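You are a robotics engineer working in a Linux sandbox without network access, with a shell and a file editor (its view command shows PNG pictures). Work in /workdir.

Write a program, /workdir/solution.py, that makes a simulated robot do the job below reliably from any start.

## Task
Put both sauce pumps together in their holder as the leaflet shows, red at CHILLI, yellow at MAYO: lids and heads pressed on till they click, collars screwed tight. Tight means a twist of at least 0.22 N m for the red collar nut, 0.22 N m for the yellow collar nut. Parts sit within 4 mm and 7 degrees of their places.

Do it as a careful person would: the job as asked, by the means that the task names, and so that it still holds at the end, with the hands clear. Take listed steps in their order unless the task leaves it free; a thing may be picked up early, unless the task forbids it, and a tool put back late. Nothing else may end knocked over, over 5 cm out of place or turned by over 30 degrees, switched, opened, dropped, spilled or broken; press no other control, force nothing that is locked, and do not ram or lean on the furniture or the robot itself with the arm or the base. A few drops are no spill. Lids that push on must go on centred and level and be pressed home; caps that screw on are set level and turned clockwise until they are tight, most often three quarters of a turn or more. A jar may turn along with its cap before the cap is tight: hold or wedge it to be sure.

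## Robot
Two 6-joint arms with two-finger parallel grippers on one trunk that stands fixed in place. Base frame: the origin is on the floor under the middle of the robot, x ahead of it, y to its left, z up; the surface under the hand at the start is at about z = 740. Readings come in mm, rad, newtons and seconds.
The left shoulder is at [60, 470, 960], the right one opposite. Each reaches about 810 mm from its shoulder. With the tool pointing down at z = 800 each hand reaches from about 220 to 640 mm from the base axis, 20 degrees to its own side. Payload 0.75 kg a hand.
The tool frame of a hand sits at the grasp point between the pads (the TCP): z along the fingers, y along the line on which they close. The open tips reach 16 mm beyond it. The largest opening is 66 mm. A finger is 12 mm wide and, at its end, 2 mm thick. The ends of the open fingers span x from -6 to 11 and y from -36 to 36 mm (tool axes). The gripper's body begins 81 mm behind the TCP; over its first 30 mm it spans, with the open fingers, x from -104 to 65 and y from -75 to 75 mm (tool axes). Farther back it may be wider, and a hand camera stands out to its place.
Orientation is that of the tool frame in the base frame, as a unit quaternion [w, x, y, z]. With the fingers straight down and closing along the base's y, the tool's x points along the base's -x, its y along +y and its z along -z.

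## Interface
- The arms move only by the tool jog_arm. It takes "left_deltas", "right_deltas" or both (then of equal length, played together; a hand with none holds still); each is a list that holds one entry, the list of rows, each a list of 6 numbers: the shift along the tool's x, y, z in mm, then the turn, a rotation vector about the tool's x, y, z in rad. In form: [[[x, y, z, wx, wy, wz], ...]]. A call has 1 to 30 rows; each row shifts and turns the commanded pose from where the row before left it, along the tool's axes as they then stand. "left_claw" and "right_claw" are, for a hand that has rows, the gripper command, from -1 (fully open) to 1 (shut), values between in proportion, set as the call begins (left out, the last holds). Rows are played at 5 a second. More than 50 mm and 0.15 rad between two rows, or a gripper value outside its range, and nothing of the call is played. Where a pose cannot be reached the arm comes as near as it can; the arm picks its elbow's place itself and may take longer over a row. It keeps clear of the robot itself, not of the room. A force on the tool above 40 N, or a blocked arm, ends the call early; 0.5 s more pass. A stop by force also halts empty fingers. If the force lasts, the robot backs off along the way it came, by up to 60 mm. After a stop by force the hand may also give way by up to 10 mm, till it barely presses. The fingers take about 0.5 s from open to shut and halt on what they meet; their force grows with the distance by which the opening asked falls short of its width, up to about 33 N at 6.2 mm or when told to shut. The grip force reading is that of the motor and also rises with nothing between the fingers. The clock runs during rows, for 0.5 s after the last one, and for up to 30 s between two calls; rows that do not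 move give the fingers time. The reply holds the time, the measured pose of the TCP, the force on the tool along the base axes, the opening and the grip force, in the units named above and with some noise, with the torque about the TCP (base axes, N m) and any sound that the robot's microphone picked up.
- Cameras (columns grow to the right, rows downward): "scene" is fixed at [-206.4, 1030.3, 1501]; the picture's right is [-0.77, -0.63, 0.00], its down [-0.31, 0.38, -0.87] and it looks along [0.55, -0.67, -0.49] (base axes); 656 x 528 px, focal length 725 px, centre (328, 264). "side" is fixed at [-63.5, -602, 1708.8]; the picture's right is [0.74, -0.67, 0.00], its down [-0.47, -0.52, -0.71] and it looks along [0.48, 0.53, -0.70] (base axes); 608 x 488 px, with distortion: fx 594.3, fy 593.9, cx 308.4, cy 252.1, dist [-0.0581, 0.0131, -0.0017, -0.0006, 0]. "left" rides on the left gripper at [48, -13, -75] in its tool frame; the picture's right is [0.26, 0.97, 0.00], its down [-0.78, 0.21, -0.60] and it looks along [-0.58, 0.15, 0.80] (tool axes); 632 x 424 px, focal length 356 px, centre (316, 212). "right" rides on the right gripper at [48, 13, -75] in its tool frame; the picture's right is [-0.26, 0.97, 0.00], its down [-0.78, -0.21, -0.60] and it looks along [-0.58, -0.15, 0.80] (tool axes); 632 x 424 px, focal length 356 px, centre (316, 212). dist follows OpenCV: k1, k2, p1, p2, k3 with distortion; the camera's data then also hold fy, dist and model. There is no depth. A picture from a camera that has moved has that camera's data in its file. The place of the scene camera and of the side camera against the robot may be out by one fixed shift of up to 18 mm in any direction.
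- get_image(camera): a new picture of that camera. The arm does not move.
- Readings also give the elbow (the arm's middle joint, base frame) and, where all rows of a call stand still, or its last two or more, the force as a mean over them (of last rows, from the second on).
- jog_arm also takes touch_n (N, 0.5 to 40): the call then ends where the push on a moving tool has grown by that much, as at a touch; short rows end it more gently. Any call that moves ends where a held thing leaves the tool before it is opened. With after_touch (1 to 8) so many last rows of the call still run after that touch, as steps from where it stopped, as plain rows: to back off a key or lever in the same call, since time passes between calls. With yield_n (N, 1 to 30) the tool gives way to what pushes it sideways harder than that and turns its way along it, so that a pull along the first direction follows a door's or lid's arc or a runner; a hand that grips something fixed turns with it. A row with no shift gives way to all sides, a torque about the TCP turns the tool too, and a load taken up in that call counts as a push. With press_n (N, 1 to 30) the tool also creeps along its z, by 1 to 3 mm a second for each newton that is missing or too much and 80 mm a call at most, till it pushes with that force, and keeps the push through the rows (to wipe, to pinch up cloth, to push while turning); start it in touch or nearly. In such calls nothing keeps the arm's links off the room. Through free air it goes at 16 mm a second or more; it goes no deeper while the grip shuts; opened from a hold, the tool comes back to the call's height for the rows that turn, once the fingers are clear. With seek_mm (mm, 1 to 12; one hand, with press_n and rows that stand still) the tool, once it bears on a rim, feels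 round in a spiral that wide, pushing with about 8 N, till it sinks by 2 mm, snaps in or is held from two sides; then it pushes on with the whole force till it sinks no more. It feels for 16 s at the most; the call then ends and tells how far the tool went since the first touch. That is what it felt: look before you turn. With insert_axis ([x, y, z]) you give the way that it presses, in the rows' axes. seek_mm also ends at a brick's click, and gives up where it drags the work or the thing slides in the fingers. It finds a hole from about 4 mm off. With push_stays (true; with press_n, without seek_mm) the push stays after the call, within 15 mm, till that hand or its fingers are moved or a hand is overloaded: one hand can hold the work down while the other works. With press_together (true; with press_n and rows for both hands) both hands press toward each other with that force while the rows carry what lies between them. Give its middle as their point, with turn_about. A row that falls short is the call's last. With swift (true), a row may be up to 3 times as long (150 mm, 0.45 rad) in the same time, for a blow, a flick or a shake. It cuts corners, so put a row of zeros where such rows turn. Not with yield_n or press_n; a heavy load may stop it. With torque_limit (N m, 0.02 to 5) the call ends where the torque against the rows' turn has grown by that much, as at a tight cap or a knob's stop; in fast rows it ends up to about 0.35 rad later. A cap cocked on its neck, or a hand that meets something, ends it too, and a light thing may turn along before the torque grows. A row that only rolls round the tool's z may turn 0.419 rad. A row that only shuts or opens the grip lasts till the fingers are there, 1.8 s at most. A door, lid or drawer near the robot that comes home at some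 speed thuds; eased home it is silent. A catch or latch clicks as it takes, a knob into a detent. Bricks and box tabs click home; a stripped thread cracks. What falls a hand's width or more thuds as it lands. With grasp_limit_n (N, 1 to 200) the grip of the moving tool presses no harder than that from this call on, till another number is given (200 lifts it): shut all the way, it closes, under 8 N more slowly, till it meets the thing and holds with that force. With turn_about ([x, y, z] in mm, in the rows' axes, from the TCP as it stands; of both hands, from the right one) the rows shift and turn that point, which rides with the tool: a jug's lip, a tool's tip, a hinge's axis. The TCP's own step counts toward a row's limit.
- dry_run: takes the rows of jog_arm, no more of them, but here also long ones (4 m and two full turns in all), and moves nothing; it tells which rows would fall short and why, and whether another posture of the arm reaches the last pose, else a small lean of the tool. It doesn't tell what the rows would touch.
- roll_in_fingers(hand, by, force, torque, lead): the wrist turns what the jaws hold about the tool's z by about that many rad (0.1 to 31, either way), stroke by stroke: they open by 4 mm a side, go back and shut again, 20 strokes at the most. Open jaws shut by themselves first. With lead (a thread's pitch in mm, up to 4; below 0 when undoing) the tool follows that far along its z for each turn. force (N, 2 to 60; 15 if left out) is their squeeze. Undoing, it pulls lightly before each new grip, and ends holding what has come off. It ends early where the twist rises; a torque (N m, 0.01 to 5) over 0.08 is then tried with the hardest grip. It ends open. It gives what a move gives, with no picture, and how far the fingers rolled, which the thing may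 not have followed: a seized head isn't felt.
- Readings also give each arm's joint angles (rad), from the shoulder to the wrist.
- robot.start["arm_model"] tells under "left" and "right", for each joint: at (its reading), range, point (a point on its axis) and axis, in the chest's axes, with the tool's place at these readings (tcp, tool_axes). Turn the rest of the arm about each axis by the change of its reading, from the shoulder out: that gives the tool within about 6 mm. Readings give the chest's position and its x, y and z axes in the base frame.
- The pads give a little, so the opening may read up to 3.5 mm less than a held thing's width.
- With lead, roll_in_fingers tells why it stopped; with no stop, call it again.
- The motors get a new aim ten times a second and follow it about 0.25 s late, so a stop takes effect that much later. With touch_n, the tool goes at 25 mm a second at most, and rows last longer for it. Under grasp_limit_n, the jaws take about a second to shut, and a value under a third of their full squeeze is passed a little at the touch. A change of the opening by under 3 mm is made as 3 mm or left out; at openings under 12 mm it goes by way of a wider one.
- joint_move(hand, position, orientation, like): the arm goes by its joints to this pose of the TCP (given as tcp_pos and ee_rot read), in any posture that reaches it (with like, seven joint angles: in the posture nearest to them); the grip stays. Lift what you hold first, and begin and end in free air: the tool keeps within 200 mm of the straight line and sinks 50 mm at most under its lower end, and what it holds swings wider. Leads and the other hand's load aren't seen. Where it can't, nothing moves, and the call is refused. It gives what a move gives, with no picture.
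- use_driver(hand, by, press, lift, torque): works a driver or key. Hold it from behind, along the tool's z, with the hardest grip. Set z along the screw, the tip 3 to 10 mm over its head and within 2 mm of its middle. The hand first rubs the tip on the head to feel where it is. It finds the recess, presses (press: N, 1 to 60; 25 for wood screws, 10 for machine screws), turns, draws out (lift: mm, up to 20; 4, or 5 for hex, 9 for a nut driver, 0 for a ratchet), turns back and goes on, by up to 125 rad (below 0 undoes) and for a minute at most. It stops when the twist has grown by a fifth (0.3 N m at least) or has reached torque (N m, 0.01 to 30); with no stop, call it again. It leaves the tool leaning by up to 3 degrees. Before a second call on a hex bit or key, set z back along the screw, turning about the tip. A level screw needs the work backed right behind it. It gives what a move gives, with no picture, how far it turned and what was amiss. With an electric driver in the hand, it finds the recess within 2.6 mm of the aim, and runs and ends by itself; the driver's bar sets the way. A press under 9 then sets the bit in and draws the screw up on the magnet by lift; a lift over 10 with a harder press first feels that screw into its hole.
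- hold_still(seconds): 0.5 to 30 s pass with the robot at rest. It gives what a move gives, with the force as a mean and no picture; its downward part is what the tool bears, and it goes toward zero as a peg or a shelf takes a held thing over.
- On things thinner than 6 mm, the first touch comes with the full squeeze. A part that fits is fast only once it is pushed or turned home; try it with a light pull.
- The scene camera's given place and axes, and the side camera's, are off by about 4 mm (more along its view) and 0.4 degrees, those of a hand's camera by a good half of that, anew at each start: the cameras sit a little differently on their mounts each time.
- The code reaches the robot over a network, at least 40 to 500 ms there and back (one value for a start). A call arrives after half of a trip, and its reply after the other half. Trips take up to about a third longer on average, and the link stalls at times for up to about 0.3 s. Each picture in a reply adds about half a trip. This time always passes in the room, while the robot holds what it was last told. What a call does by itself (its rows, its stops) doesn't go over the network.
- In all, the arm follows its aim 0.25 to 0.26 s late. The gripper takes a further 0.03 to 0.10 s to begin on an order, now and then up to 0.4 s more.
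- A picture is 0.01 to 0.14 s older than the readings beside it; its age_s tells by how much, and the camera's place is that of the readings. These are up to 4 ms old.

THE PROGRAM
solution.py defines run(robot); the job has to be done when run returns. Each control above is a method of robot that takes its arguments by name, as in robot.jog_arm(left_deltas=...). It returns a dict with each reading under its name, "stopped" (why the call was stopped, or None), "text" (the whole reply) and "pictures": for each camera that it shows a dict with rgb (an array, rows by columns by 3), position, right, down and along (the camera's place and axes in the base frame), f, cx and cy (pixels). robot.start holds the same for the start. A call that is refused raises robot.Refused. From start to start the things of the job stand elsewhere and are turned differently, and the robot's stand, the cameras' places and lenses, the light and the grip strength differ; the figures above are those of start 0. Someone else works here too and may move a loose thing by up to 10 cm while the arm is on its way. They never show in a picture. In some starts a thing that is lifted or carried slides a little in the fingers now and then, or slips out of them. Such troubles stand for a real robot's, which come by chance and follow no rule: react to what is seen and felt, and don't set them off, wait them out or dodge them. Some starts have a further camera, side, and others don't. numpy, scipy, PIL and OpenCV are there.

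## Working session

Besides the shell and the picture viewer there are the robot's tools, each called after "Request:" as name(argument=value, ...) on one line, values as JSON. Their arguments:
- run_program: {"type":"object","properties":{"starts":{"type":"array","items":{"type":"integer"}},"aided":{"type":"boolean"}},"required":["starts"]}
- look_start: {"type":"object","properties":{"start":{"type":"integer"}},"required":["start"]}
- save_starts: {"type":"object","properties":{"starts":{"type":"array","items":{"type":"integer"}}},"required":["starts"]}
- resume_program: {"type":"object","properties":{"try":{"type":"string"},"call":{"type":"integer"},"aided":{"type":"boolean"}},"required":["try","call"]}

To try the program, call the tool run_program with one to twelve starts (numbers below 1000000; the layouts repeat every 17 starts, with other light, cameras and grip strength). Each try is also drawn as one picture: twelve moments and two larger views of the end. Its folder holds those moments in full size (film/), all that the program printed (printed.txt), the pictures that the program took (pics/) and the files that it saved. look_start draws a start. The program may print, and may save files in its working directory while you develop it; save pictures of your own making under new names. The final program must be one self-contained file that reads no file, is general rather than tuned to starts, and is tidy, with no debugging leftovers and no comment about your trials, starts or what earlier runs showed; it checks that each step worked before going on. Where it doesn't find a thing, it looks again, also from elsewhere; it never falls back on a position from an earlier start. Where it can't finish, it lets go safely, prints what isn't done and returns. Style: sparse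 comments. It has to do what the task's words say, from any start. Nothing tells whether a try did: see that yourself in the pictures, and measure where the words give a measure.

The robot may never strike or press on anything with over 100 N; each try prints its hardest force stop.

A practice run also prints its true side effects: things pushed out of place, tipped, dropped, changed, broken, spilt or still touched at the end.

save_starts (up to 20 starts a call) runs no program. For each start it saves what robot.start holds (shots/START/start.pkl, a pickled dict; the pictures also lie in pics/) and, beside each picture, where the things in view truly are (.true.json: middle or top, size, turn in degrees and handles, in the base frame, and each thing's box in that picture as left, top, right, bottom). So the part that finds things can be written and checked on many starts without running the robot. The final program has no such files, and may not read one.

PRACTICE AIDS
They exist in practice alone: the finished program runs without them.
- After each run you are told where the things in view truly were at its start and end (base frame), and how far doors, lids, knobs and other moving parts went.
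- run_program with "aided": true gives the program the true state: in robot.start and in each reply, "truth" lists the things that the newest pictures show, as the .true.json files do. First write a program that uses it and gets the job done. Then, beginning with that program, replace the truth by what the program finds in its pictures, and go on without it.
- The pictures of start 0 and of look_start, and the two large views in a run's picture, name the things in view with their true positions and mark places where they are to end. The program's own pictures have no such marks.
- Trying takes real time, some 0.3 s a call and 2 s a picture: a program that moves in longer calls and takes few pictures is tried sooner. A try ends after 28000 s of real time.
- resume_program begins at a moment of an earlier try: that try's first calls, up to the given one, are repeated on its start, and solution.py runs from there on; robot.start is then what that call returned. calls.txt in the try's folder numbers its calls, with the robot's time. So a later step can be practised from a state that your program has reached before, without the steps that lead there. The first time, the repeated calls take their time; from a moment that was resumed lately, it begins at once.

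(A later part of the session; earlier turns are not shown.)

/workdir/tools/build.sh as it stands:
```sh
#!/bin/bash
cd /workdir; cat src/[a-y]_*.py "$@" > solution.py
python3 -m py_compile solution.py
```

View /workdir/view/ends.png

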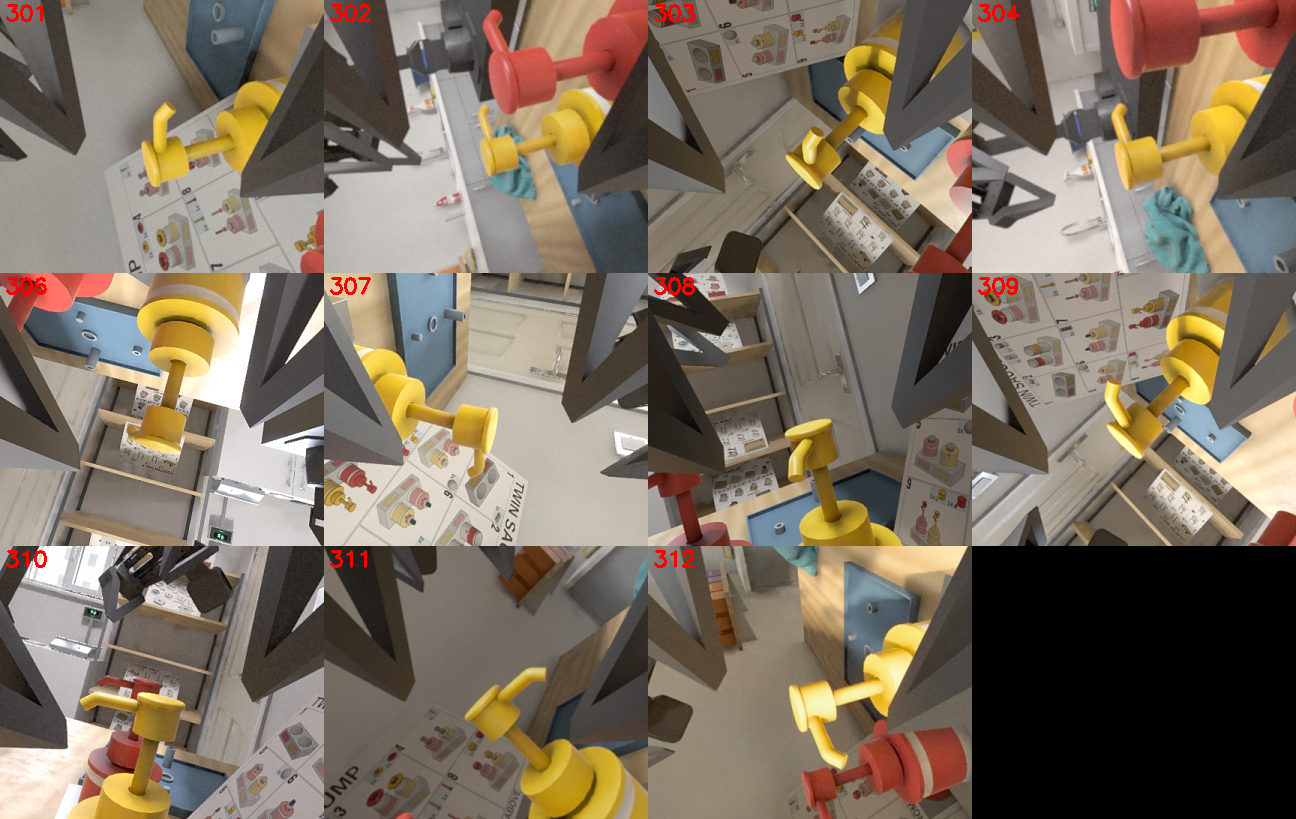

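Request:
run_program(starts=[305,435,430,452,442,461,449,464,437,479,439,409])

```text
start 305: the program ran to its end; ended at 3710 s after 2310 calls; force stops 0; side effects: none; picture: runs/059_start305/film.png
truly, at the start (base frame, mm): twin pump holder middle [517.0, 0.0, 767.0], turned 113.0 degrees; red banded jar middle [708.0, 435.0, 803.0], turned -91.0 degrees; pump barrel middle [613.0, 450.0, 812.0], turned -91.0 degrees; valve ball middle [426.0, 328.0, 747.0], turned 9.0 degrees; return spring middle [614.0, 333.0, 772.0], turned 104.0 degrees; red plunger middle [570.0, -414.0, 786.0], turned 35.0 degrees; yellow banded jar middle [684.0, -264.0, 803.0], turned -79.0 degrees; pump barrel middle [586.0, -291.0, 763.0], turned 4.0 degrees; valve ball middle [478.0, -269.0, 755.0], turned 27.0 degrees; return spring middle [637.0, -358.0, 772.0], turned -47.0 degrees; yellow plunger middle [568.0, 365.0, 786.0], turned -136.0 degrees; red jar lid middle [711.0, -381.0, 762.0], turned -90.0 degrees; red collar nut middle [513.0, 449.0, 759.0], turned -91.0 degrees; red spout head middle [510.0, 296.0, 762.0], turned 2.0 degrees; yellow jar lid middle [707.0, 323.0, 762.0], turned -91.0 degrees; yellow collar nut middle [300.0, -232.0, 751.0], turned -133.0 degrees
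truly, at the end (base frame, mm): twin pump holder middle [517.0, 0.0, 767.0], turned 113.0 degrees; red banded jar middle [540.0, -55.0, 803.0], turned -150.0 degrees; pump barrel middle [495.0, 52.0, 823.0], turned 140.0 degrees; valve ball middle [495.0, 52.0, 829.0], turned -119.0 degrees; return spring middle [495.0, 53.0, 848.0], turned -53.0 degrees; red plunger middle [541.0, -54.0, 910.0], turned 55.0 degrees; yellow banded jar middle [496.0, 53.0, 803.0], turned -170.0 degrees; pump barrel middle [541.0, -55.0, 823.0], turned 48.0 degrees; valve ball middle [541.0, -55.0, 829.0], turned 129.0 degrees; return spring middle [540.0, -55.0, 848.0], turned -45.0 degrees; yellow plunger middle [495.0, 53.0, 910.0], turned 15.0 degrees; red jar lid middle [540.0, -55.0, 865.0], turned -131.0 degrees; red collar nut middle [540.0, -55.0, 881.0], turned 114.0 degrees; red spout head middle [558.0, -46.0, 950.0], turned 114.0 degrees; yellow jar lid middle [496.0, 53.0, 865.0], turned 133.0 degrees; yellow collar nut middle [496.0, 53.0, 881.0], turned -179.0 degrees
the spring does not go past the barrel; trying again
CRASH SystemError('too many troubles')

start 435: the program ran to its end; ended at 2826 s after 1498 calls; force stops 0; side effects: none; picture: runs/059_start435/film.png
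truly, at the start (base frame, mm): twin pump holder middle [473.0, 57.0, 767.0], turned -113.0 degrees; red banded jar middle [711.0, 421.0, 803.0], turned -90.0 degrees; pump barrel middle [566.0, 394.0, 763.0], turned 150.0 degrees; valve ball middle [503.0, 228.0, 747.0], turned 118.0 degrees; return spring middle [624.0, 266.0, 772.0], turned 170.0 degrees; red plunger middle [648.0, -423.0, 786.0], turned 3.0 degrees; yellow banded jar middle [718.0, -275.0, 803.0], turned -92.0 degrees; pump barrel middle [542.0, -193.0, 755.0], turned 76.0 degrees; valve ball middle [594.0, -412.0, 755.0], turned 118.0 degrees; return spring middle [608.0, -426.0, 772.0], turned 141.0 degrees; yellow plunger middle [601.0, 307.0, 786.0], turned 90.0 degrees; red jar lid middle [732.0, -403.0, 763.0], turned 9.0 degrees; red collar nut middle [516.0, 433.0, 759.0], turned -90.0 degrees; red spout head middle [382.0, 259.0, 753.0], turned 10.0 degrees; yellow jar lid middle [711.0, 309.0, 762.0], turned -90.0 degrees; yellow collar nut middle [347.0, -298.0, 751.0], turned 108.0 degrees
truly, at the end (base frame, mm): twin pump holder middle [473.0, 57.0, 767.0], turned -113.0 degrees; red banded jar middle [496.0, 108.0, 803.0], turned 172.0 degrees; pump barrel middle [495.0, 108.0, 823.0], turned 12.0 degrees; return spring middle [495.0, 108.0, 848.0], turned 65.0 degrees; red plunger middle [496.0, 108.0, 910.0], turned -69.0 degrees; yellow banded jar middle [452.0, 4.0, 803.0], turned 142.0 degrees; pump barrel middle [452.0, 3.0, 823.0], turned -180.0 degrees; valve ball middle [452.0, 3.0, 829.0], turned 20.0 degrees; return spring middle [451.0, 3.0, 848.0], turned 75.0 degrees; yellow plunger middle [451.0, 3.0, 910.0], turned -103.0 degrees; red jar lid middle [496.0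, 108.0, 865.0], turned -37.0 degrees; red collar nut middle [496.0, 108.0, 881.0], turned 173.0 degrees; red spout head middle [478.0, 116.0, 950.0], turned -113.0 degrees; yellow jar lid middle [452.0, 4.0, 865.0], turned -178.0 degrees; yellow collar nut middle [452.0, 4.0, 881.0], turned 93.0 degrees; yellow spout head middle [434.0, 11.0, 951.0], turned -113.0 degrees
The red pump is assembled.
The yellow pump is assembled.

start 430: the program ran to its end; ended at 2940 s after 1881 calls; force stops 0; side effects: none; picture: runs/059_start430/film.png
truly, at the start (base frame, mm): twin pump holder middle [495.0, -77.0, 767.0], turned -83.0 degrees; red banded jar middle [661.0, 321.0, 803.0], turned -90.0 degrees; pump barrel middle [559.0, 362.0, 763.0], turned 86.0 degrees; valve ball middle [434.0, 110.0, 747.0], turned -81.0 degrees; return spring middle [545.0, 216.0, 772.0], turned -138.0 degrees; red plunger middle [566.0, -425.0, 786.0], turned -90.0 degrees; yellow banded jar middle [661.0, -369.0, 803.0], turned -90.0 degrees; pump barrel middle [535.0, -335.0, 767.0], turned 148.0 degrees; valve ball middle [396.0, -404.0, 747.0], turned -71.0 degrees; return spring middle [566.0, -495.0, 772.0], turned -90.0 degrees; yellow plunger middle [515.0, 280.0, 786.0], turned 89.0 degrees; red jar lid middle [661.0, -481.0, 762.0], turned -90.0 degrees; red collar nut middle [466.0, 333.0, 759.0], turned -90.0 degrees; red spout head middle [349.0, 328.0, 753.0], turned -96.0 degrees; yellow jar lid middle [661.0, 209.0, 762.0], turned -90.0 degrees; yellow collar nut middle [498.0, -495.0, 759.0], turned 100.0 degrees
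truly, at the end (base frame, mm): twin pump holder middle [495.0, -77.0, 767.0], turned -83.0 degrees; red banded jar middle [487.0, -21.0, 803.0], turned 7.0 degrees; pump barrel middle [487.0, -21.0, 823.0], turned -91.0 degrees; return spring middle [487.0, -22.0, 848.0], turned -56.0 degrees; red plunger middle [487.0, -21.0, 910.0], turned 114.0 degrees; yellow banded jar middle [501.0, -136.0, 803.0], turned 155.0 degrees; pump barrel middle [500.0, -137.0, 823.0], turned -2.0 degrees; valve ball middle [500.0, -137.0, 829.0], turned 165.0 degrees; return spring middle [501.0, -136.0, 848.0], turned 148.0 degrees; yellow plunger middle [500.0, -136.0, 910.0], turned -20.0 degrees; red jar lid middle [487.0, -21.0, 865.0], turned 68.0 degrees; red collar nut middle [487.0, -21.0, 881.0], turned -71.0 degrees; red spout head middle [468.0, -23.0, 950.0], turned -83.0 degrees; yellow jar lid middle [501.0, -136.0, 865.0], turned 11.0 degrees; yellow collar nut middle [501.0, -136.0, 881.0], turned -46.0 degrees; yellow spout head middle [481.0, -138.0, 950.0], turned -84.0 degrees
the red lid slipped out of the fingers; trying again
the barrel is no longer where it was; trying again
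The red pump is assembled.
The yellow pump is assembled.

start 452: the program ran to its end; ended at 2323 s after 1556 calls; force stops 0; side effects: none; picture: runs/059_start452/film.png
truly, at the start (base frame, mm): twin pump holder middle [473.0, 57.0, 767.0], turned -113.0 degrees; red banded jar middle [711.0, 421.0, 803.0], turned -90.0 degrees; pump barrel middle [566.0, 394.0, 763.0], turned 150.0 degrees; valve ball middle [503.0, 228.0, 747.0], turned 118.0 degrees; return spring middle [624.0, 266.0, 772.0], turned 170.0 degrees; red plunger middle [648.0, -423.0, 786.0], turned 3.0 degrees; yellow banded jar middle [718.0, -274.0, 803.0], turned -92.0 degrees; pump barrel middle [542.0, -193.0, 755.0], turned 76.0 degrees; valve ball middle [594.0, -412.0, 755.0], turned 118.0 degrees; return spring middle [608.0, -426.0, 772.0], turned 141.0 degrees; yellow plunger middle [601.0, 307.0, 786.0], turned 90.0 degrees; red jar lid middle [732.0, -403.0, 763.0], turned 9.0 degrees; red collar nut middle [516.0, 433.0, 759.0], turned -90.0 degrees; red spout head middle [382.0, 259.0, 753.0], turned 10.0 degrees; yellow jar lid middle [711.0, 309.0, 762.0], turned -90.0 degrees; yellow collar nut middle [347.0, -298.0, 751.0], turned 108.0 degrees
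truly, at the end (base frame, mm): twin pump holder middle [473.0, 57.0, 767.0], turned -113.0 degrees; red banded jar middle [496.0, 110.0, 803.0], turned 178.0 degrees; pump barrel middle [497.0, 111.0, 823.0], turned 127.0 degrees; return spring middle [497.0, 112.0, 848.0], turned 85.0 degrees; red plunger middle [497.0, 110.0, 910.0], turned -89.0 degrees; yellow banded jar middle [450.0, 5.0, 803.0], turned -129.0 degrees; pump barrel middle [449.0, 6.0, 823.0], turned -127.0 degrees; valve ball middle [449.0, 6.0, 829.0], turned -140.0 degrees; return spring middle [449.0, 6.0, 848.0], turned 166.0 degrees; yellow plunger middle [449.0, 6.0, 910.0], turned -4.0 degrees; red jar lid middle [496.0, 110.0, 865.0], turned -23.0 degrees; red collar nut middle [496.0, 110.0, 881.0], turned 164.0 degrees; red spout head middle [478.0, 118.0, 949.0], turned -112.0 degrees; yellow jar lid middle [450.0, 5.0, 865.0], turned -100.0 degrees; yellow collar nut middle [450.0, 5.0, 881.0], turned 174.0 degrees; yellow spout head middle [431.0, 13.0, 950.0], turned -113.0 degrees
the ball is no longer where it was; trying again
The red pump is assembled.
The yellow pump is assembled.

start 442: the program ran to its end; ended at 3057 s after 1977 calls; force stops 0; side effects: none; picture: runs/059_start442/film.png
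truly, at the start (base frame, mm): twin pump holder middle [480.0, 108.0, 767.0], turned 151.0 degrees; red banded jar middle [717.0, 480.0, 803.0], turned 92.0 degrees; pump barrel middle [616.0, 485.0, 812.0], turned -90.0 degrees; valve ball middle [440.0, 281.0, 747.0], turned 23.0 degrees; return spring middle [609.0, 365.0, 772.0], turned 12.0 degrees; red plunger middle [624.0, -144.0, 778.0], turned 7.0 degrees; yellow banded jar middle [711.0, -219.0, 803.0], turned -90.0 degrees; pump barrel middle [625.0, -251.0, 769.0], turned -33.0 degrees; valve ball middle [488.0, -230.0, 755.0], turned 167.0 degrees; return spring middle [584.0, -372.0, 772.0], turned 57.0 degrees; yellow plunger middle [616.0, 415.0, 786.0], turned -90.0 degrees; red jar lid middle [711.0, -331.0, 762.0], turned -90.0 degrees; red collar nut middle [516.0, 483.0, 759.0], turned -90.0 degrees; red spout head middle [340.0, 312.0, 753.0], turned -114.0 degrees; yellow jar lid middle [711.0, 359.0, 762.0], turned -90.0 degrees; yellow collar nut middle [336.0, -182.0, 751.0], turned -171.0 degrees
truly, at the end (base frame, mm): twin pump holder middle [480.0, 108.0, 767.0], turned 150.0 degrees; red banded jar middle [532.0, 80.0, 803.0], turned 146.0 degrees; pump barrel middle [431.0, 138.0, 823.0], turned -55.0 degrees; return spring middle [431.0, 137.0, 848.0], turned 50.0 degrees; red plunger middle [531.0, 80.0, 910.0], turned 90.0 degrees; yellow banded jar middle [431.0, 137.0, 803.0], turned -13.0 degrees; pump barrel middle [531.0, 79.0, 823.0], turned -111.0 degrees; valve ball middle [531.0, 79.0, 829.0], turned 93.0 degrees; return spring middle [531.0, 80.0, 848.0], turned 86.0 degrees; yellow plunger middle [431.0, 137.0, 910.0], turned -55.0 degrees; red jar lid middle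 [532.0, 80.0, 865.0], turned -54.0 degrees; red collar nut middle [532.0, 80.0, 881.0], turned -31.0 degrees; red spout head middle [541.0, 97.0, 950.0], turned 150.0 degrees; yellow jar lid middle [431.0, 137.0, 865.0], turned -53.0 degrees; yellow collar nut middle [431.0, 137.0, 881.0], turned -96.0 degrees; yellow spout head middle [441.0, 154.0, 950.0], turned 150.0 degrees
the barrel is no longer where it was; trying again
the spring slipped out of the fingers; trying again
the left hand missed its grip; trying again
the yellow nut slipped out of the fingers; trying again
The red pump is assembled.
The yellow pump is assembled.

start 461: the program ran to its end; ended at 2921 s after 1869 calls; force stops 0; side effects: none; picture: runs/059_start461/film.png
truly, at the start (base frame, mm): twin pump holder middle [481.0, 97.0, 767.0], turned -30.0 degrees; red banded jar middle [711.0, 421.0, 803.0], turned -90.0 degrees; pump barrel middle [642.0, 514.0, 761.0], turned 45.0 degrees; valve ball middle [418.0, 303.0, 747.0], turned -149.0 degrees; return spring middle [566.0, 286.0, 772.0], turned -13.0 degrees; red plunger middle [585.0, -427.0, 786.0], turned 107.0 degrees; yellow banded jar middle [738.0, -288.0, 803.0], turned -93.0 degrees; pump barrel middle [644.0, -269.0, 812.0], turned -93.0 degrees; valve ball middle [479.0, -312.0, 747.0], turned -23.0 degrees; return spring middle [637.0, -435.0, 772.0], turned -48.0 degrees; yellow plunger middle [586.0, 352.0, 786.0], turned -145.0 degrees; red jar lid middle [732.0, -400.0, 762.0], turned -93.0 degrees; red collar nut middle [539.0, 436.0, 759.0], turned -166.0 degrees; red spout head middle [509.0, 297.0, 761.0], turned 176.0 degrees; yellow jar lid middle [711.0, 309.0, 762.0], turned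 -90.0 degrees; yellow collar nut middle [409.0, -263.0, 751.0], turned -36.0 degrees
truly, at the end (base frame, mm): twin pump holder middle [481.0, 97.0, 767.0], turned -30.0 degrees; red banded jar middle [432.0, 124.0, 803.0], turned -47.0 degrees; pump barrel middle [432.0, 124.0, 823.0], turned -21.0 degrees; valve ball middle [432.0, 124.0, 829.0], turned 54.0 degrees; return spring middle [431.0, 124.0, 848.0], turned 1.0 degrees; red plunger middle [432.0, 124.0, 910.0], turned 136.0 degrees; yellow banded jar middle [532.0, 68.0, 803.0], turned 158.0 degrees; pump barrel middle [532.0, 68.0, 823.0], turned 162.0 degrees; valve ball middle [532.0, 68.0, 829.0], turned 142.0 degrees; return spring middle [532.0, 68.0, 848.0], turned -154.0 degrees; yellow plunger middle [532.0, 68.0, 910.0], turned 96.0 degrees; red jar lid middle [432.0, 124.0, 865.0], turned 13.0 degrees; red collar nut middle [432.0, 124.0, 881.0], turned -147.0 degrees; red spout head middle [422.0, 107.0, 950.0], turned -31.0 degrees; yellow jar lid middle [532.0, 68.0, 865.0], turned 143.0 degrees; yellow collar nut middle [532.0, 68.0, 881.0], turned -83.0 degrees
the right hand has no room there; trying again
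the right hand has no room there; trying again
the barrel is no longer where it was; trying again
the ball is no longer where it was; trying again
the ball is no longer where it was; trying again
The red pump is assembled.
The yellow pump is assembled.

start 449: the program ran to its end; ended at 2708 s after 1760 calls; force stops 0; side effects: none; picture: runs/059_start449/film.png
truly, at the start (base frame, mm): twin pump holder middle [481.0, -85.0, 767.0], turned 107.0 degrees; red banded jar middle [661.0, 406.0, 803.0], turned -88.0 degrees; pump barrel middle [566.0, 417.0, 812.0], turned -88.0 degrees; valve ball middle [505.0, 169.0, 747.0], turned 136.0 degrees; return spring middle [588.0, 280.0, 772.0], turned 112.0 degrees; red plunger middle [563.0, -378.0, 786.0], turned -90.0 degrees; yellow banded jar middle [659.0, -322.0, 803.0], turned -90.0 degrees; pump barrel middle [511.0, -498.0, 773.0], turned 163.0 degrees; valve ball middle [446.0, -354.0, 755.0], turned 138.0 degrees; return spring middle [563.0, -448.0, 772.0], turned -90.0 degrees; yellow plunger middle [532.0, 312.0, 786.0], turned 121.0 degrees; red jar lid middle [641.0, -444.0, 762.0], turned -179.0 degrees; red collar nut middle [466.0, 411.0, 759.0], turned -88.0 degrees; red spout head middle [424.0, 149.0, 753.0], turned -40.0 degrees; yellow jar lid middle [665.0, 294.0, 762.0], turned -88.0 degrees; yellow collar nut middle [481.0, -292.0, 759.0], turned 131.0 degrees
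truly, at the end (base frame, mm): twin pump holder middle [481.0, -85.0, 767.0], turned 107.0 degrees; red banded jar middle [498.0, -142.0, 803.0], turned 92.0 degrees; pump barrel middle [465.0, -30.0, 823.0], turned -161.0 degrees; valve ball middle [465.0, -30.0, 829.0], turned 130.0 degrees; return spring middle [465.0, -30.0, 848.0], turned -61.0 degrees; red plunger middle [498.0, -142.0, 910.0], turned 99.0 degrees; yellow banded jar middle [464.0, -31.0, 803.0], turned -178.0 degrees; pump barrel middle [498.0, -142.0, 823.0], turned -84.0 degrees; return spring middle [498.0, -142.0, 848.0], turned 110.0 degrees; yellow plunger middle [464.0, -31.0, 910.0], turned 28.0 degrees; red jar lid middle [498.0, -142.0, 865.0], turned 7.0 degrees; red collar nut middle [498.0, -142.0, 881.0], turned 98.0 degrees; red spout head middle [517.0, -136.0, 950.0], turned 106.0 degrees; yellow jar lid middle [464.0, -31.0, 865.0], turned 157.0 degrees; yellow collar nut middle [464.0, -31.0, 881.0], turned -35.0 degrees; yellow spout head middle [483.0, -25.0, 950.0], turned 107.0 degrees
the yellow head does not go past the plunger; trying again
The red pump is assembled.
The yellow pump is assembled.

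start 464: the program ran to its end; ended at 2979 s after 1914 calls; force stops 0; side effects: none; picture: runs/059_start464/film.png
truly, at the start (base frame, mm): twin pump holder middle [495.0, -77.0, 767.0], turned -83.0 degrees; red banded jar middle [661.0, 321.0, 803.0], turned -90.0 degrees; pump barrel middle [559.0, 362.0, 763.0], turned 86.0 degrees; valve ball middle [434.0, 110.0, 747.0], turned -81.0 degrees; return spring middle [545.0, 216.0, 772.0], turned -138.0 degrees; red plunger middle [566.0, -425.0, 786.0], turned -90.0 degrees; yellow banded jar middle [661.0, -369.0, 803.0], turned -90.0 degrees; pump barrel middle [535.0, -335.0, 767.0], turned 148.0 degrees; valve ball middle [396.0, -404.0, 747.0], turned -71.0 degrees; return spring middle [566.0, -495.0, 772.0], turned -90.0 degrees; yellow plunger middle [515.0, 280.0, 786.0], turned 89.0 degrees; red jar lid middle [661.0, -481.0, 762.0], turned -90.0 degrees; red collar nut middle [466.0, 333.0, 759.0], turned -90.0 degrees; red spout head middle [349.0, 328.0, 753.0], turned -96.0 degrees; yellow jar lid middle [661.0, 209.0, 762.0], turned -90.0 degrees; yellow collar nut middle [498.0, -495.0, 759.0], turned 100.0 degrees
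truly, at the end (base frame, mm): twin pump holder middle [495.0, -77.0, 767.0], turned -83.0 degrees; red banded jar middle [487.0, -20.0, 803.0], turned 178.0 degrees; pump barrel middle [487.0, -21.0, 823.0], turned 83.0 degrees; valve ball middle [487.0, -21.0, 829.0], turned -98.0 degrees; return spring middle [488.0, -22.0, 848.0], turned 144.0 degrees; red plunger middle [487.0, -21.0, 910.0], turned -77.0 degrees; yellow banded jar middle [501.0, -136.0, 803.0], turned 54.0 degrees; pump barrel middle [501.0, -136.0, 823.0], turned -120.0 degrees; return spring middle [501.0, -136.0, 848.0], turned 123.0 degrees; yellow plunger middle [501.0, -136.0, 910.0], turned -119.0 degrees; red jar lid middle [487.0, -20.0, 865.0], turned -69.0 degrees; red collar nut middle [487.0, -20.0, 881.0], turned 97.0 degrees; red spout head middle [468.0, -23.0, 950.0], turned -83.0 degrees; yellow jar lid middle [501.0, -136.0, 865.0], turned -93.0 degrees; yellow collar nut middle [501.0, -136.0, 881.0], turned -143.0 degrees; yellow spout head middle [482.0, -138.0, 949.0], turned -83.0 degrees
the barrel is no longer where it was; trying again
the left hand has no room there; trying again
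the left hand has no room there; trying again
The red pump is assembled.
The yellow pump is assembled.

start 437: the program ran to its end; ended at 2588 s after 1624 calls; force stops 0; side effects: none; picture: runs/059_start437/film.png
truly, at the start (base frame, mm): twin pump holder middle [508.0, 21.0, 767.0], turned -85.0 degrees; red banded jar middle [661.0, 421.0, 803.0], turned -90.0 degrees; pump barrel middle [566.0, 435.0, 812.0], turned -90.0 degrees; valve ball middle [430.0, 422.0, 755.0], turned 97.0 degrees; return spring middle [587.0, 382.0, 772.0], turned 75.0 degrees; red plunger middle [540.0, -314.0, 786.0], turned -19.0 degrees; yellow banded jar middle [661.0, -269.0, 803.0], turned -90.0 degrees; pump barrel middle [566.0, -255.0, 812.0], turned -90.0 degrees; valve ball middle [487.0, -260.0, 755.0], turned 43.0 degrees; return spring middle [566.0, -395.0, 772.0], turned -90.0 degrees; yellow plunger middle [522.0, 382.0, 786.0], turned -55.0 degrees; red jar lid middle [661.0, -381.0, 762.0], turned -90.0 degrees; red collar nut middle [466.0, 433.0, 759.0], turned -90.0 degrees; red spout head middle [476.0, 294.0, 761.0], turned 163.0 degrees; yellow jar lid middle [661.0, 309.0, 762.0], turned -90.0 degrees; yellow collar nut middle [343.0, -286.0, 751.0], turned 124.0 degrees
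truly, at the end (base frame, mm): twin pump holder middle [509.0, 21.0, 767.0], turned -85.0 degrees; red banded jar middle [505.0, 79.0, 803.0], turned -145.0 degrees; pump barrel middle [505.0, 78.0, 823.0], turned -121.0 degrees; valve ball middle [505.0, 78.0, 829.0], turned 77.0 degrees; return spring middle [505.0, 78.0, 848.0], turned 13.0 degrees; red plunger middle [505.0, 79.0, 910.0], turned -26.0 degrees; yellow banded jar middle [513.0, -37.0, 803.0], turned -155.0 degrees; pump barrel middle [514.0, -38.0, 823.0], turned 152.0 degrees; valve ball middle [514.0, -38.0, 829.0], turned 68.0 degrees; return spring middle [514.0, -39.0, 848.0], turned -107.0 degrees; yellow plunger middle [514.0, -37.0, 910.0], turned -130.0 degrees; red jar lid middle [505.0, 79.0, 865.0], turned -115.0 degrees; red collar nut middle [505.0, 79.0, 881.0], turned -85.0 degrees; red spout head middle [485.0, 77.0, 949.0], turned -84.0 degrees; yellow jar lid middle [513.0, -37.0, 865.0], turned -173.0 degrees; yellow collar nut middle [513.0, -37.0, 881.0], turned -72.0 degrees
the yellow plunger is no longer where it was; trying again
the right hand has no room there; trying again
the right hand has no room there; trying again
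the right hand has no room there; trying again
the right hand has no room there; trying again
The red pump is assembled.
The yellow pump is assembled.

start 479: the program ran to its end; ended at 2877 s after 1931 calls; force stops 0; side effects: none; picture: runs/059_start479/film.png
truly, at the start (base frame, mm): twin pump holder middle [489.0, -72.0, 767.0], turned 18.0 degrees; red banded jar middle [711.0, 421.0, 803.0], turned -90.0 degrees; pump barrel middle [593.0, 461.0, 772.0], turned -168.0 degrees; valve ball middle [533.0, 213.0, 747.0], turned -150.0 degrees; return spring middle [637.0, 281.0, 772.0], turned -173.0 degrees; red plunger middle [616.0, -325.0, 786.0], turned -90.0 degrees; yellow banded jar middle [711.0, -269.0, 803.0], turned -90.0 degrees; pump barrel middle [616.0, -255.0, 812.0], turned -90.0 degrees; valve ball middle [464.0, -316.0, 764.0], turned 62.0 degrees; return spring middle [604.0, -473.0, 750.0], turned 177.0 degrees; yellow plunger middle [579.0, 327.0, 786.0], turned 168.0 degrees; red jar lid middle [711.0, -381.0, 762.0], turned -90.0 degrees; red collar nut middle [516.0, 433.0, 759.0], turned -90.0 degrees; red spout head middle [433.0, 228.0, 753.0], turned 57.0 degrees; yellow jar lid middle [711.0, 309.0, 762.0], turned -90.0 degrees; yellow collar nut middle [550.0, -284.0, 759.0], turned -12.0 degrees
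truly, at the end (base frame, mm): twin pump holder middle [489.0, -73.0, 767.0], turned 18.0 degrees; red banded jar middle [433.0, -90.0, 803.0], turned 43.0 degrees; pump barrel middle [545.0, -55.0, 823.0], turned 38.0 degrees; return spring middle [544.0, -56.0, 848.0], turned 161.0 degrees; red plunger middle [434.0, -90.0, 910.0], turned 108.0 degrees; yellow banded jar middle [545.0, -55.0, 803.0], turned -112.0 degrees; pump barrel middle [433.0, -90.0, 823.0], turned 88.0 degrees; valve ball middle [433.0, -90.0, 829.0], turned -96.0 degrees; return spring middle [434.0, -90.0, 848.0], turned 50.0 degrees; yellow plunger middle [544.0, -55.0, 910.0], turned 107.0 degrees; red jar lid middle [433.0, -90.0, 865.0], turned 89.0 degrees; red collar nut middle [433.0, -90.0, 881.0], turned 51.0 degrees; red spout head middle [439.0, -108.0, 950.0], turned 18.0 degrees; yellow jar lid middle [545.0, -55.0, 865.0], turned -127.0 degrees; yellow collar nut middle [545.0, -55.0, 881.0], turned -90.0 degrees; yellow spout head middle [550.0, -74.0, 950.0], turned 17.0 degrees
The red pump is assembled.
The yellow pump is assembled.

start 439: the program ran to its end; ended at 2864 s after 1842 calls; force stops 0; side effects: none; picture: runs/059_start439/film.png
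truly, at the start (base frame, mm): twin pump holder middle [434.0, 42.0, 767.0], turned -5.0 degrees; red banded jar middle [651.0, 383.0, 803.0], turned -88.0 degrees; pump barrel middle [511.0, 293.0, 763.0], turned 87.0 degrees; valve ball middle [478.0, 247.0, 755.0], turned -108.0 degrees; return spring middle [518.0, 246.0, 772.0], turned -176.0 degrees; red plunger middle [566.0, -375.0, 786.0], turned -90.0 degrees; yellow banded jar middle [659.0, -307.0, 803.0], turned 11.0 degrees; pump barrel middle [537.0, -295.0, 764.0], turned -8.0 degrees; valve ball middle [404.0, -374.0, 747.0], turned 145.0 degrees; return spring middle [566.0, -445.0, 772.0], turned -90.0 degrees; yellow plunger middle [541.0, 358.0, 786.0], turned 164.0 degrees; red jar lid middle [661.0, -431.0, 762.0], turned -90.0 degrees; red collar nut middle [455.0, 387.0, 759.0], turned -88.0 degrees; red spout head middle [444.0, 183.0, 753.0], turned -105.0 degrees; yellow jar lid middle [656.0, 271.0, 762.0], turned -88.0 degrees; yellow collar nut middle [464.0, -331.0, 759.0], turned -127.0 degrees
truly, at the end (base frame, mm): twin pump holder middle [434.0, 42.0, 767.0], turned -5.0 degrees; red banded jar middle [377.0, 47.0, 803.0], turned 175.0 degrees; pump barrel middle [377.0, 47.0, 823.0], turned -1.0 degrees; valve ball middle [377.0, 47.0, 829.0], turned -123.0 degrees; return spring middle [378.0, 48.0, 848.0], turned 90.0 degrees; red plunger middle [378.0, 47.0, 910.0], turned -34.0 degrees; yellow banded jar middle [493.0, 38.0, 803.0], turned -97.0 degrees; pump barrel middle [493.0, 38.0, 823.0], turned -39.0 degrees; return spring middle [493.0, 38.0, 848.0], turned 107.0 degrees; yellow plunger middle [493.0, 37.0, 910.0], turned 50.0 degrees; red jar lid middle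 [377.0, 47.0, 865.0], turned -152.0 degrees; red collar nut middle [377.0, 47.0, 881.0], turned 179.0 degrees; red spout head middle [376.0, 28.0, 950.0], turned -4.0 degrees; yellow jar lid middle [493.0, 38.0, 865.0], turned 113.0 degrees; yellow collar nut middle [493.0, 38.0, 881.0], turned 170.0 degrees; yellow spout head middle [492.0, 18.0, 949.0], turned -4.0 degrees
the yellow nut has been moved; trying again
The red pump is assembled.
The yellow pump is assembled.

start 409: the program ran to its end; ended at 2616 s after 1809 calls; force stops 0; side effects: none; picture: runs/059_start409/film.png
truly, at the start (base frame, mm): twin pump holder middle [502.0, -10.0, 767.0], turned 89.0 degrees; red banded jar middle [661.0, 421.0, 803.0], turned -90.0 degrees; pump barrel middle [567.0, 460.0, 765.0], turned 117.0 degrees; valve ball middle [385.0, 311.0, 747.0], turned -54.0 degrees; return spring middle [566.0, 295.0, 772.0], turned -90.0 degrees; red plunger middle [540.0, -334.0, 786.0], turned 64.0 degrees; yellow banded jar middle [661.0, -269.0, 803.0], turned -90.0 degrees; pump barrel middle [566.0, -255.0, 812.0], turned -90.0 degrees; valve ball middle [404.0, -298.0, 747.0], turned 128.0 degrees; return spring middle [538.0, -385.0, 772.0], turned -145.0 degrees; yellow plunger middle [511.0, 372.0, 786.0], turned -62.0 degrees; red jar lid middle [678.0, -384.0, 763.0], turned -109.0 degrees; red collar nut middle [466.0, 433.0, 759.0], turned -90.0 degrees; red spout head middle [378.0, 234.0, 753.0], turned -84.0 degrees; yellow jar lid middle [652.0, 314.0, 762.0], turned 100.0 degrees; yellow collar nut middle [492.0, -252.0, 759.0], turned 65.0 degrees
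truly, at the end (base frame, mm): twin pump holder middle [502.0, -10.0, 767.0], turned 89.0 degrees; red banded jar middle [502.0, -69.0, 803.0], turned 140.0 degrees; pump barrel middle [504.0, 47.0, 823.0], turned 93.0 degrees; return spring middle [503.0, 46.0, 848.0], turned -175.0 degrees; red plunger middle [503.0, -68.0, 910.0], turned 64.0 degrees; yellow banded jar middle [503.0, 48.0, 803.0], turned -104.0 degrees; pump barrel middle [503.0, -69.0, 823.0], turned -162.0 degrees; valve ball middle [503.0, -69.0, 829.0], turned 55.0 degrees; return spring middle [503.0, -69.0, 848.0], turned -173.0 degrees; yellow plunger middle [503.0, 47.0, 910.0], turned -53.0 degrees; red jar lid middle [502.0, -69.0, 865.0], turned -140.0 degrees; red collar nut middle [502.0, -69.0, 881.0], turned -161.0 degrees; red spout head middle [522.0, -69.0, 950.0], turned 89.0 degrees; yellow jar lid middle [503.0, 48.0, 865.0], turned 49.0 degrees; yellow collar nut middle [503.0, 48.0, 881.0], turned -31.0 degrees; yellow spout head middle [523.0, 47.0, 950.0], turned 90.0 degrees
the left hand has no room there; trying again
the left hand has no room there; trying again
the yellow head is no longer where it was; trying again
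The red pump is assembled.
The yellow pump is assembled.
```

```bash
cd /workdir; tools/build.sh; cp solution.py final_v2.py; cp -r src src_bak8; cat runs/059_start305/printed.txt | cut -c1-150 | head; grep -E "install|PRINT" runs/059_start305/log.txt | cut -c1-100; for s in 437 461 464 409; do echo == $s; grep -n "PRINT" runs/059_start$s/log.txt; done
```

```text
the spring does not go past the barrel; trying again
CRASH SystemError('too many troubles')
   0  install jar [t=0]
 172  install jar [t=277]
 222  install lid [t=355]
 289  install lid [t=460]
 466  install barrel [t=716]
 594  install barrel [t=944]
 662  install ball [t=1051]
 720  install ball [t=1152]
 775  install spring [t=1238]
1029   PRINT the spring does not go past the barrel; trying again
1085  install spring [t=1726]
1329  install plunger [t=2098]
1374  install plunger [t=2168]
1473  install nut [t=2314]
1776  install nut [t=2837]
2027  install head [t=3277]
2237  install head [t=3603]
== 437
386: 758   PRINT the yellow plunger is no longer where it was; trying again
780:1442   PRINT the right hand has no room there; trying again
784:1442   PRINT the right hand has no room there; trying again
823:1508   PRINT the right hand has no room there; trying again
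827:1508   PRINT the right hand has no room there; trying again
888:1624  PRINT The red pump is assembled.
889:1624  PRINT The yellow pump is assembled.
== 461
67: 171   PRINT the right hand has no room there; trying again
71: 171   PRINT the right hand has no room there; trying again
224: 427   PRINT the barrel is no longer where it was; trying again
313: 568   PRINT the ball is no longer where it was; trying again
327: 586   PRINT the ball is no longer where it was; trying again
1080:1869  PRINT The red pump is assembled.
1081:1869  PRINT The yellow pump is assembled.
== 464
243: 527   PRINT the barrel is no longer where it was; trying again
407: 836   PRINT the left hand has no room there; trying again
411: 836   PRINT the left hand has no room there; trying again
1092:1914  PRINT The red pump is assembled.
1093:1914  PRINT The yellow pump is assembled.
== 409
38: 112   PRINT the left hand has no room there; trying again
42: 112   PRINT the left hand has no room there; trying again
895:1717   PRINT the yellow head is no longer where it was; trying again
949:1809  PRINT The red pump is assembled.
950:1809  PRINT The yellow pump is assembled.
```

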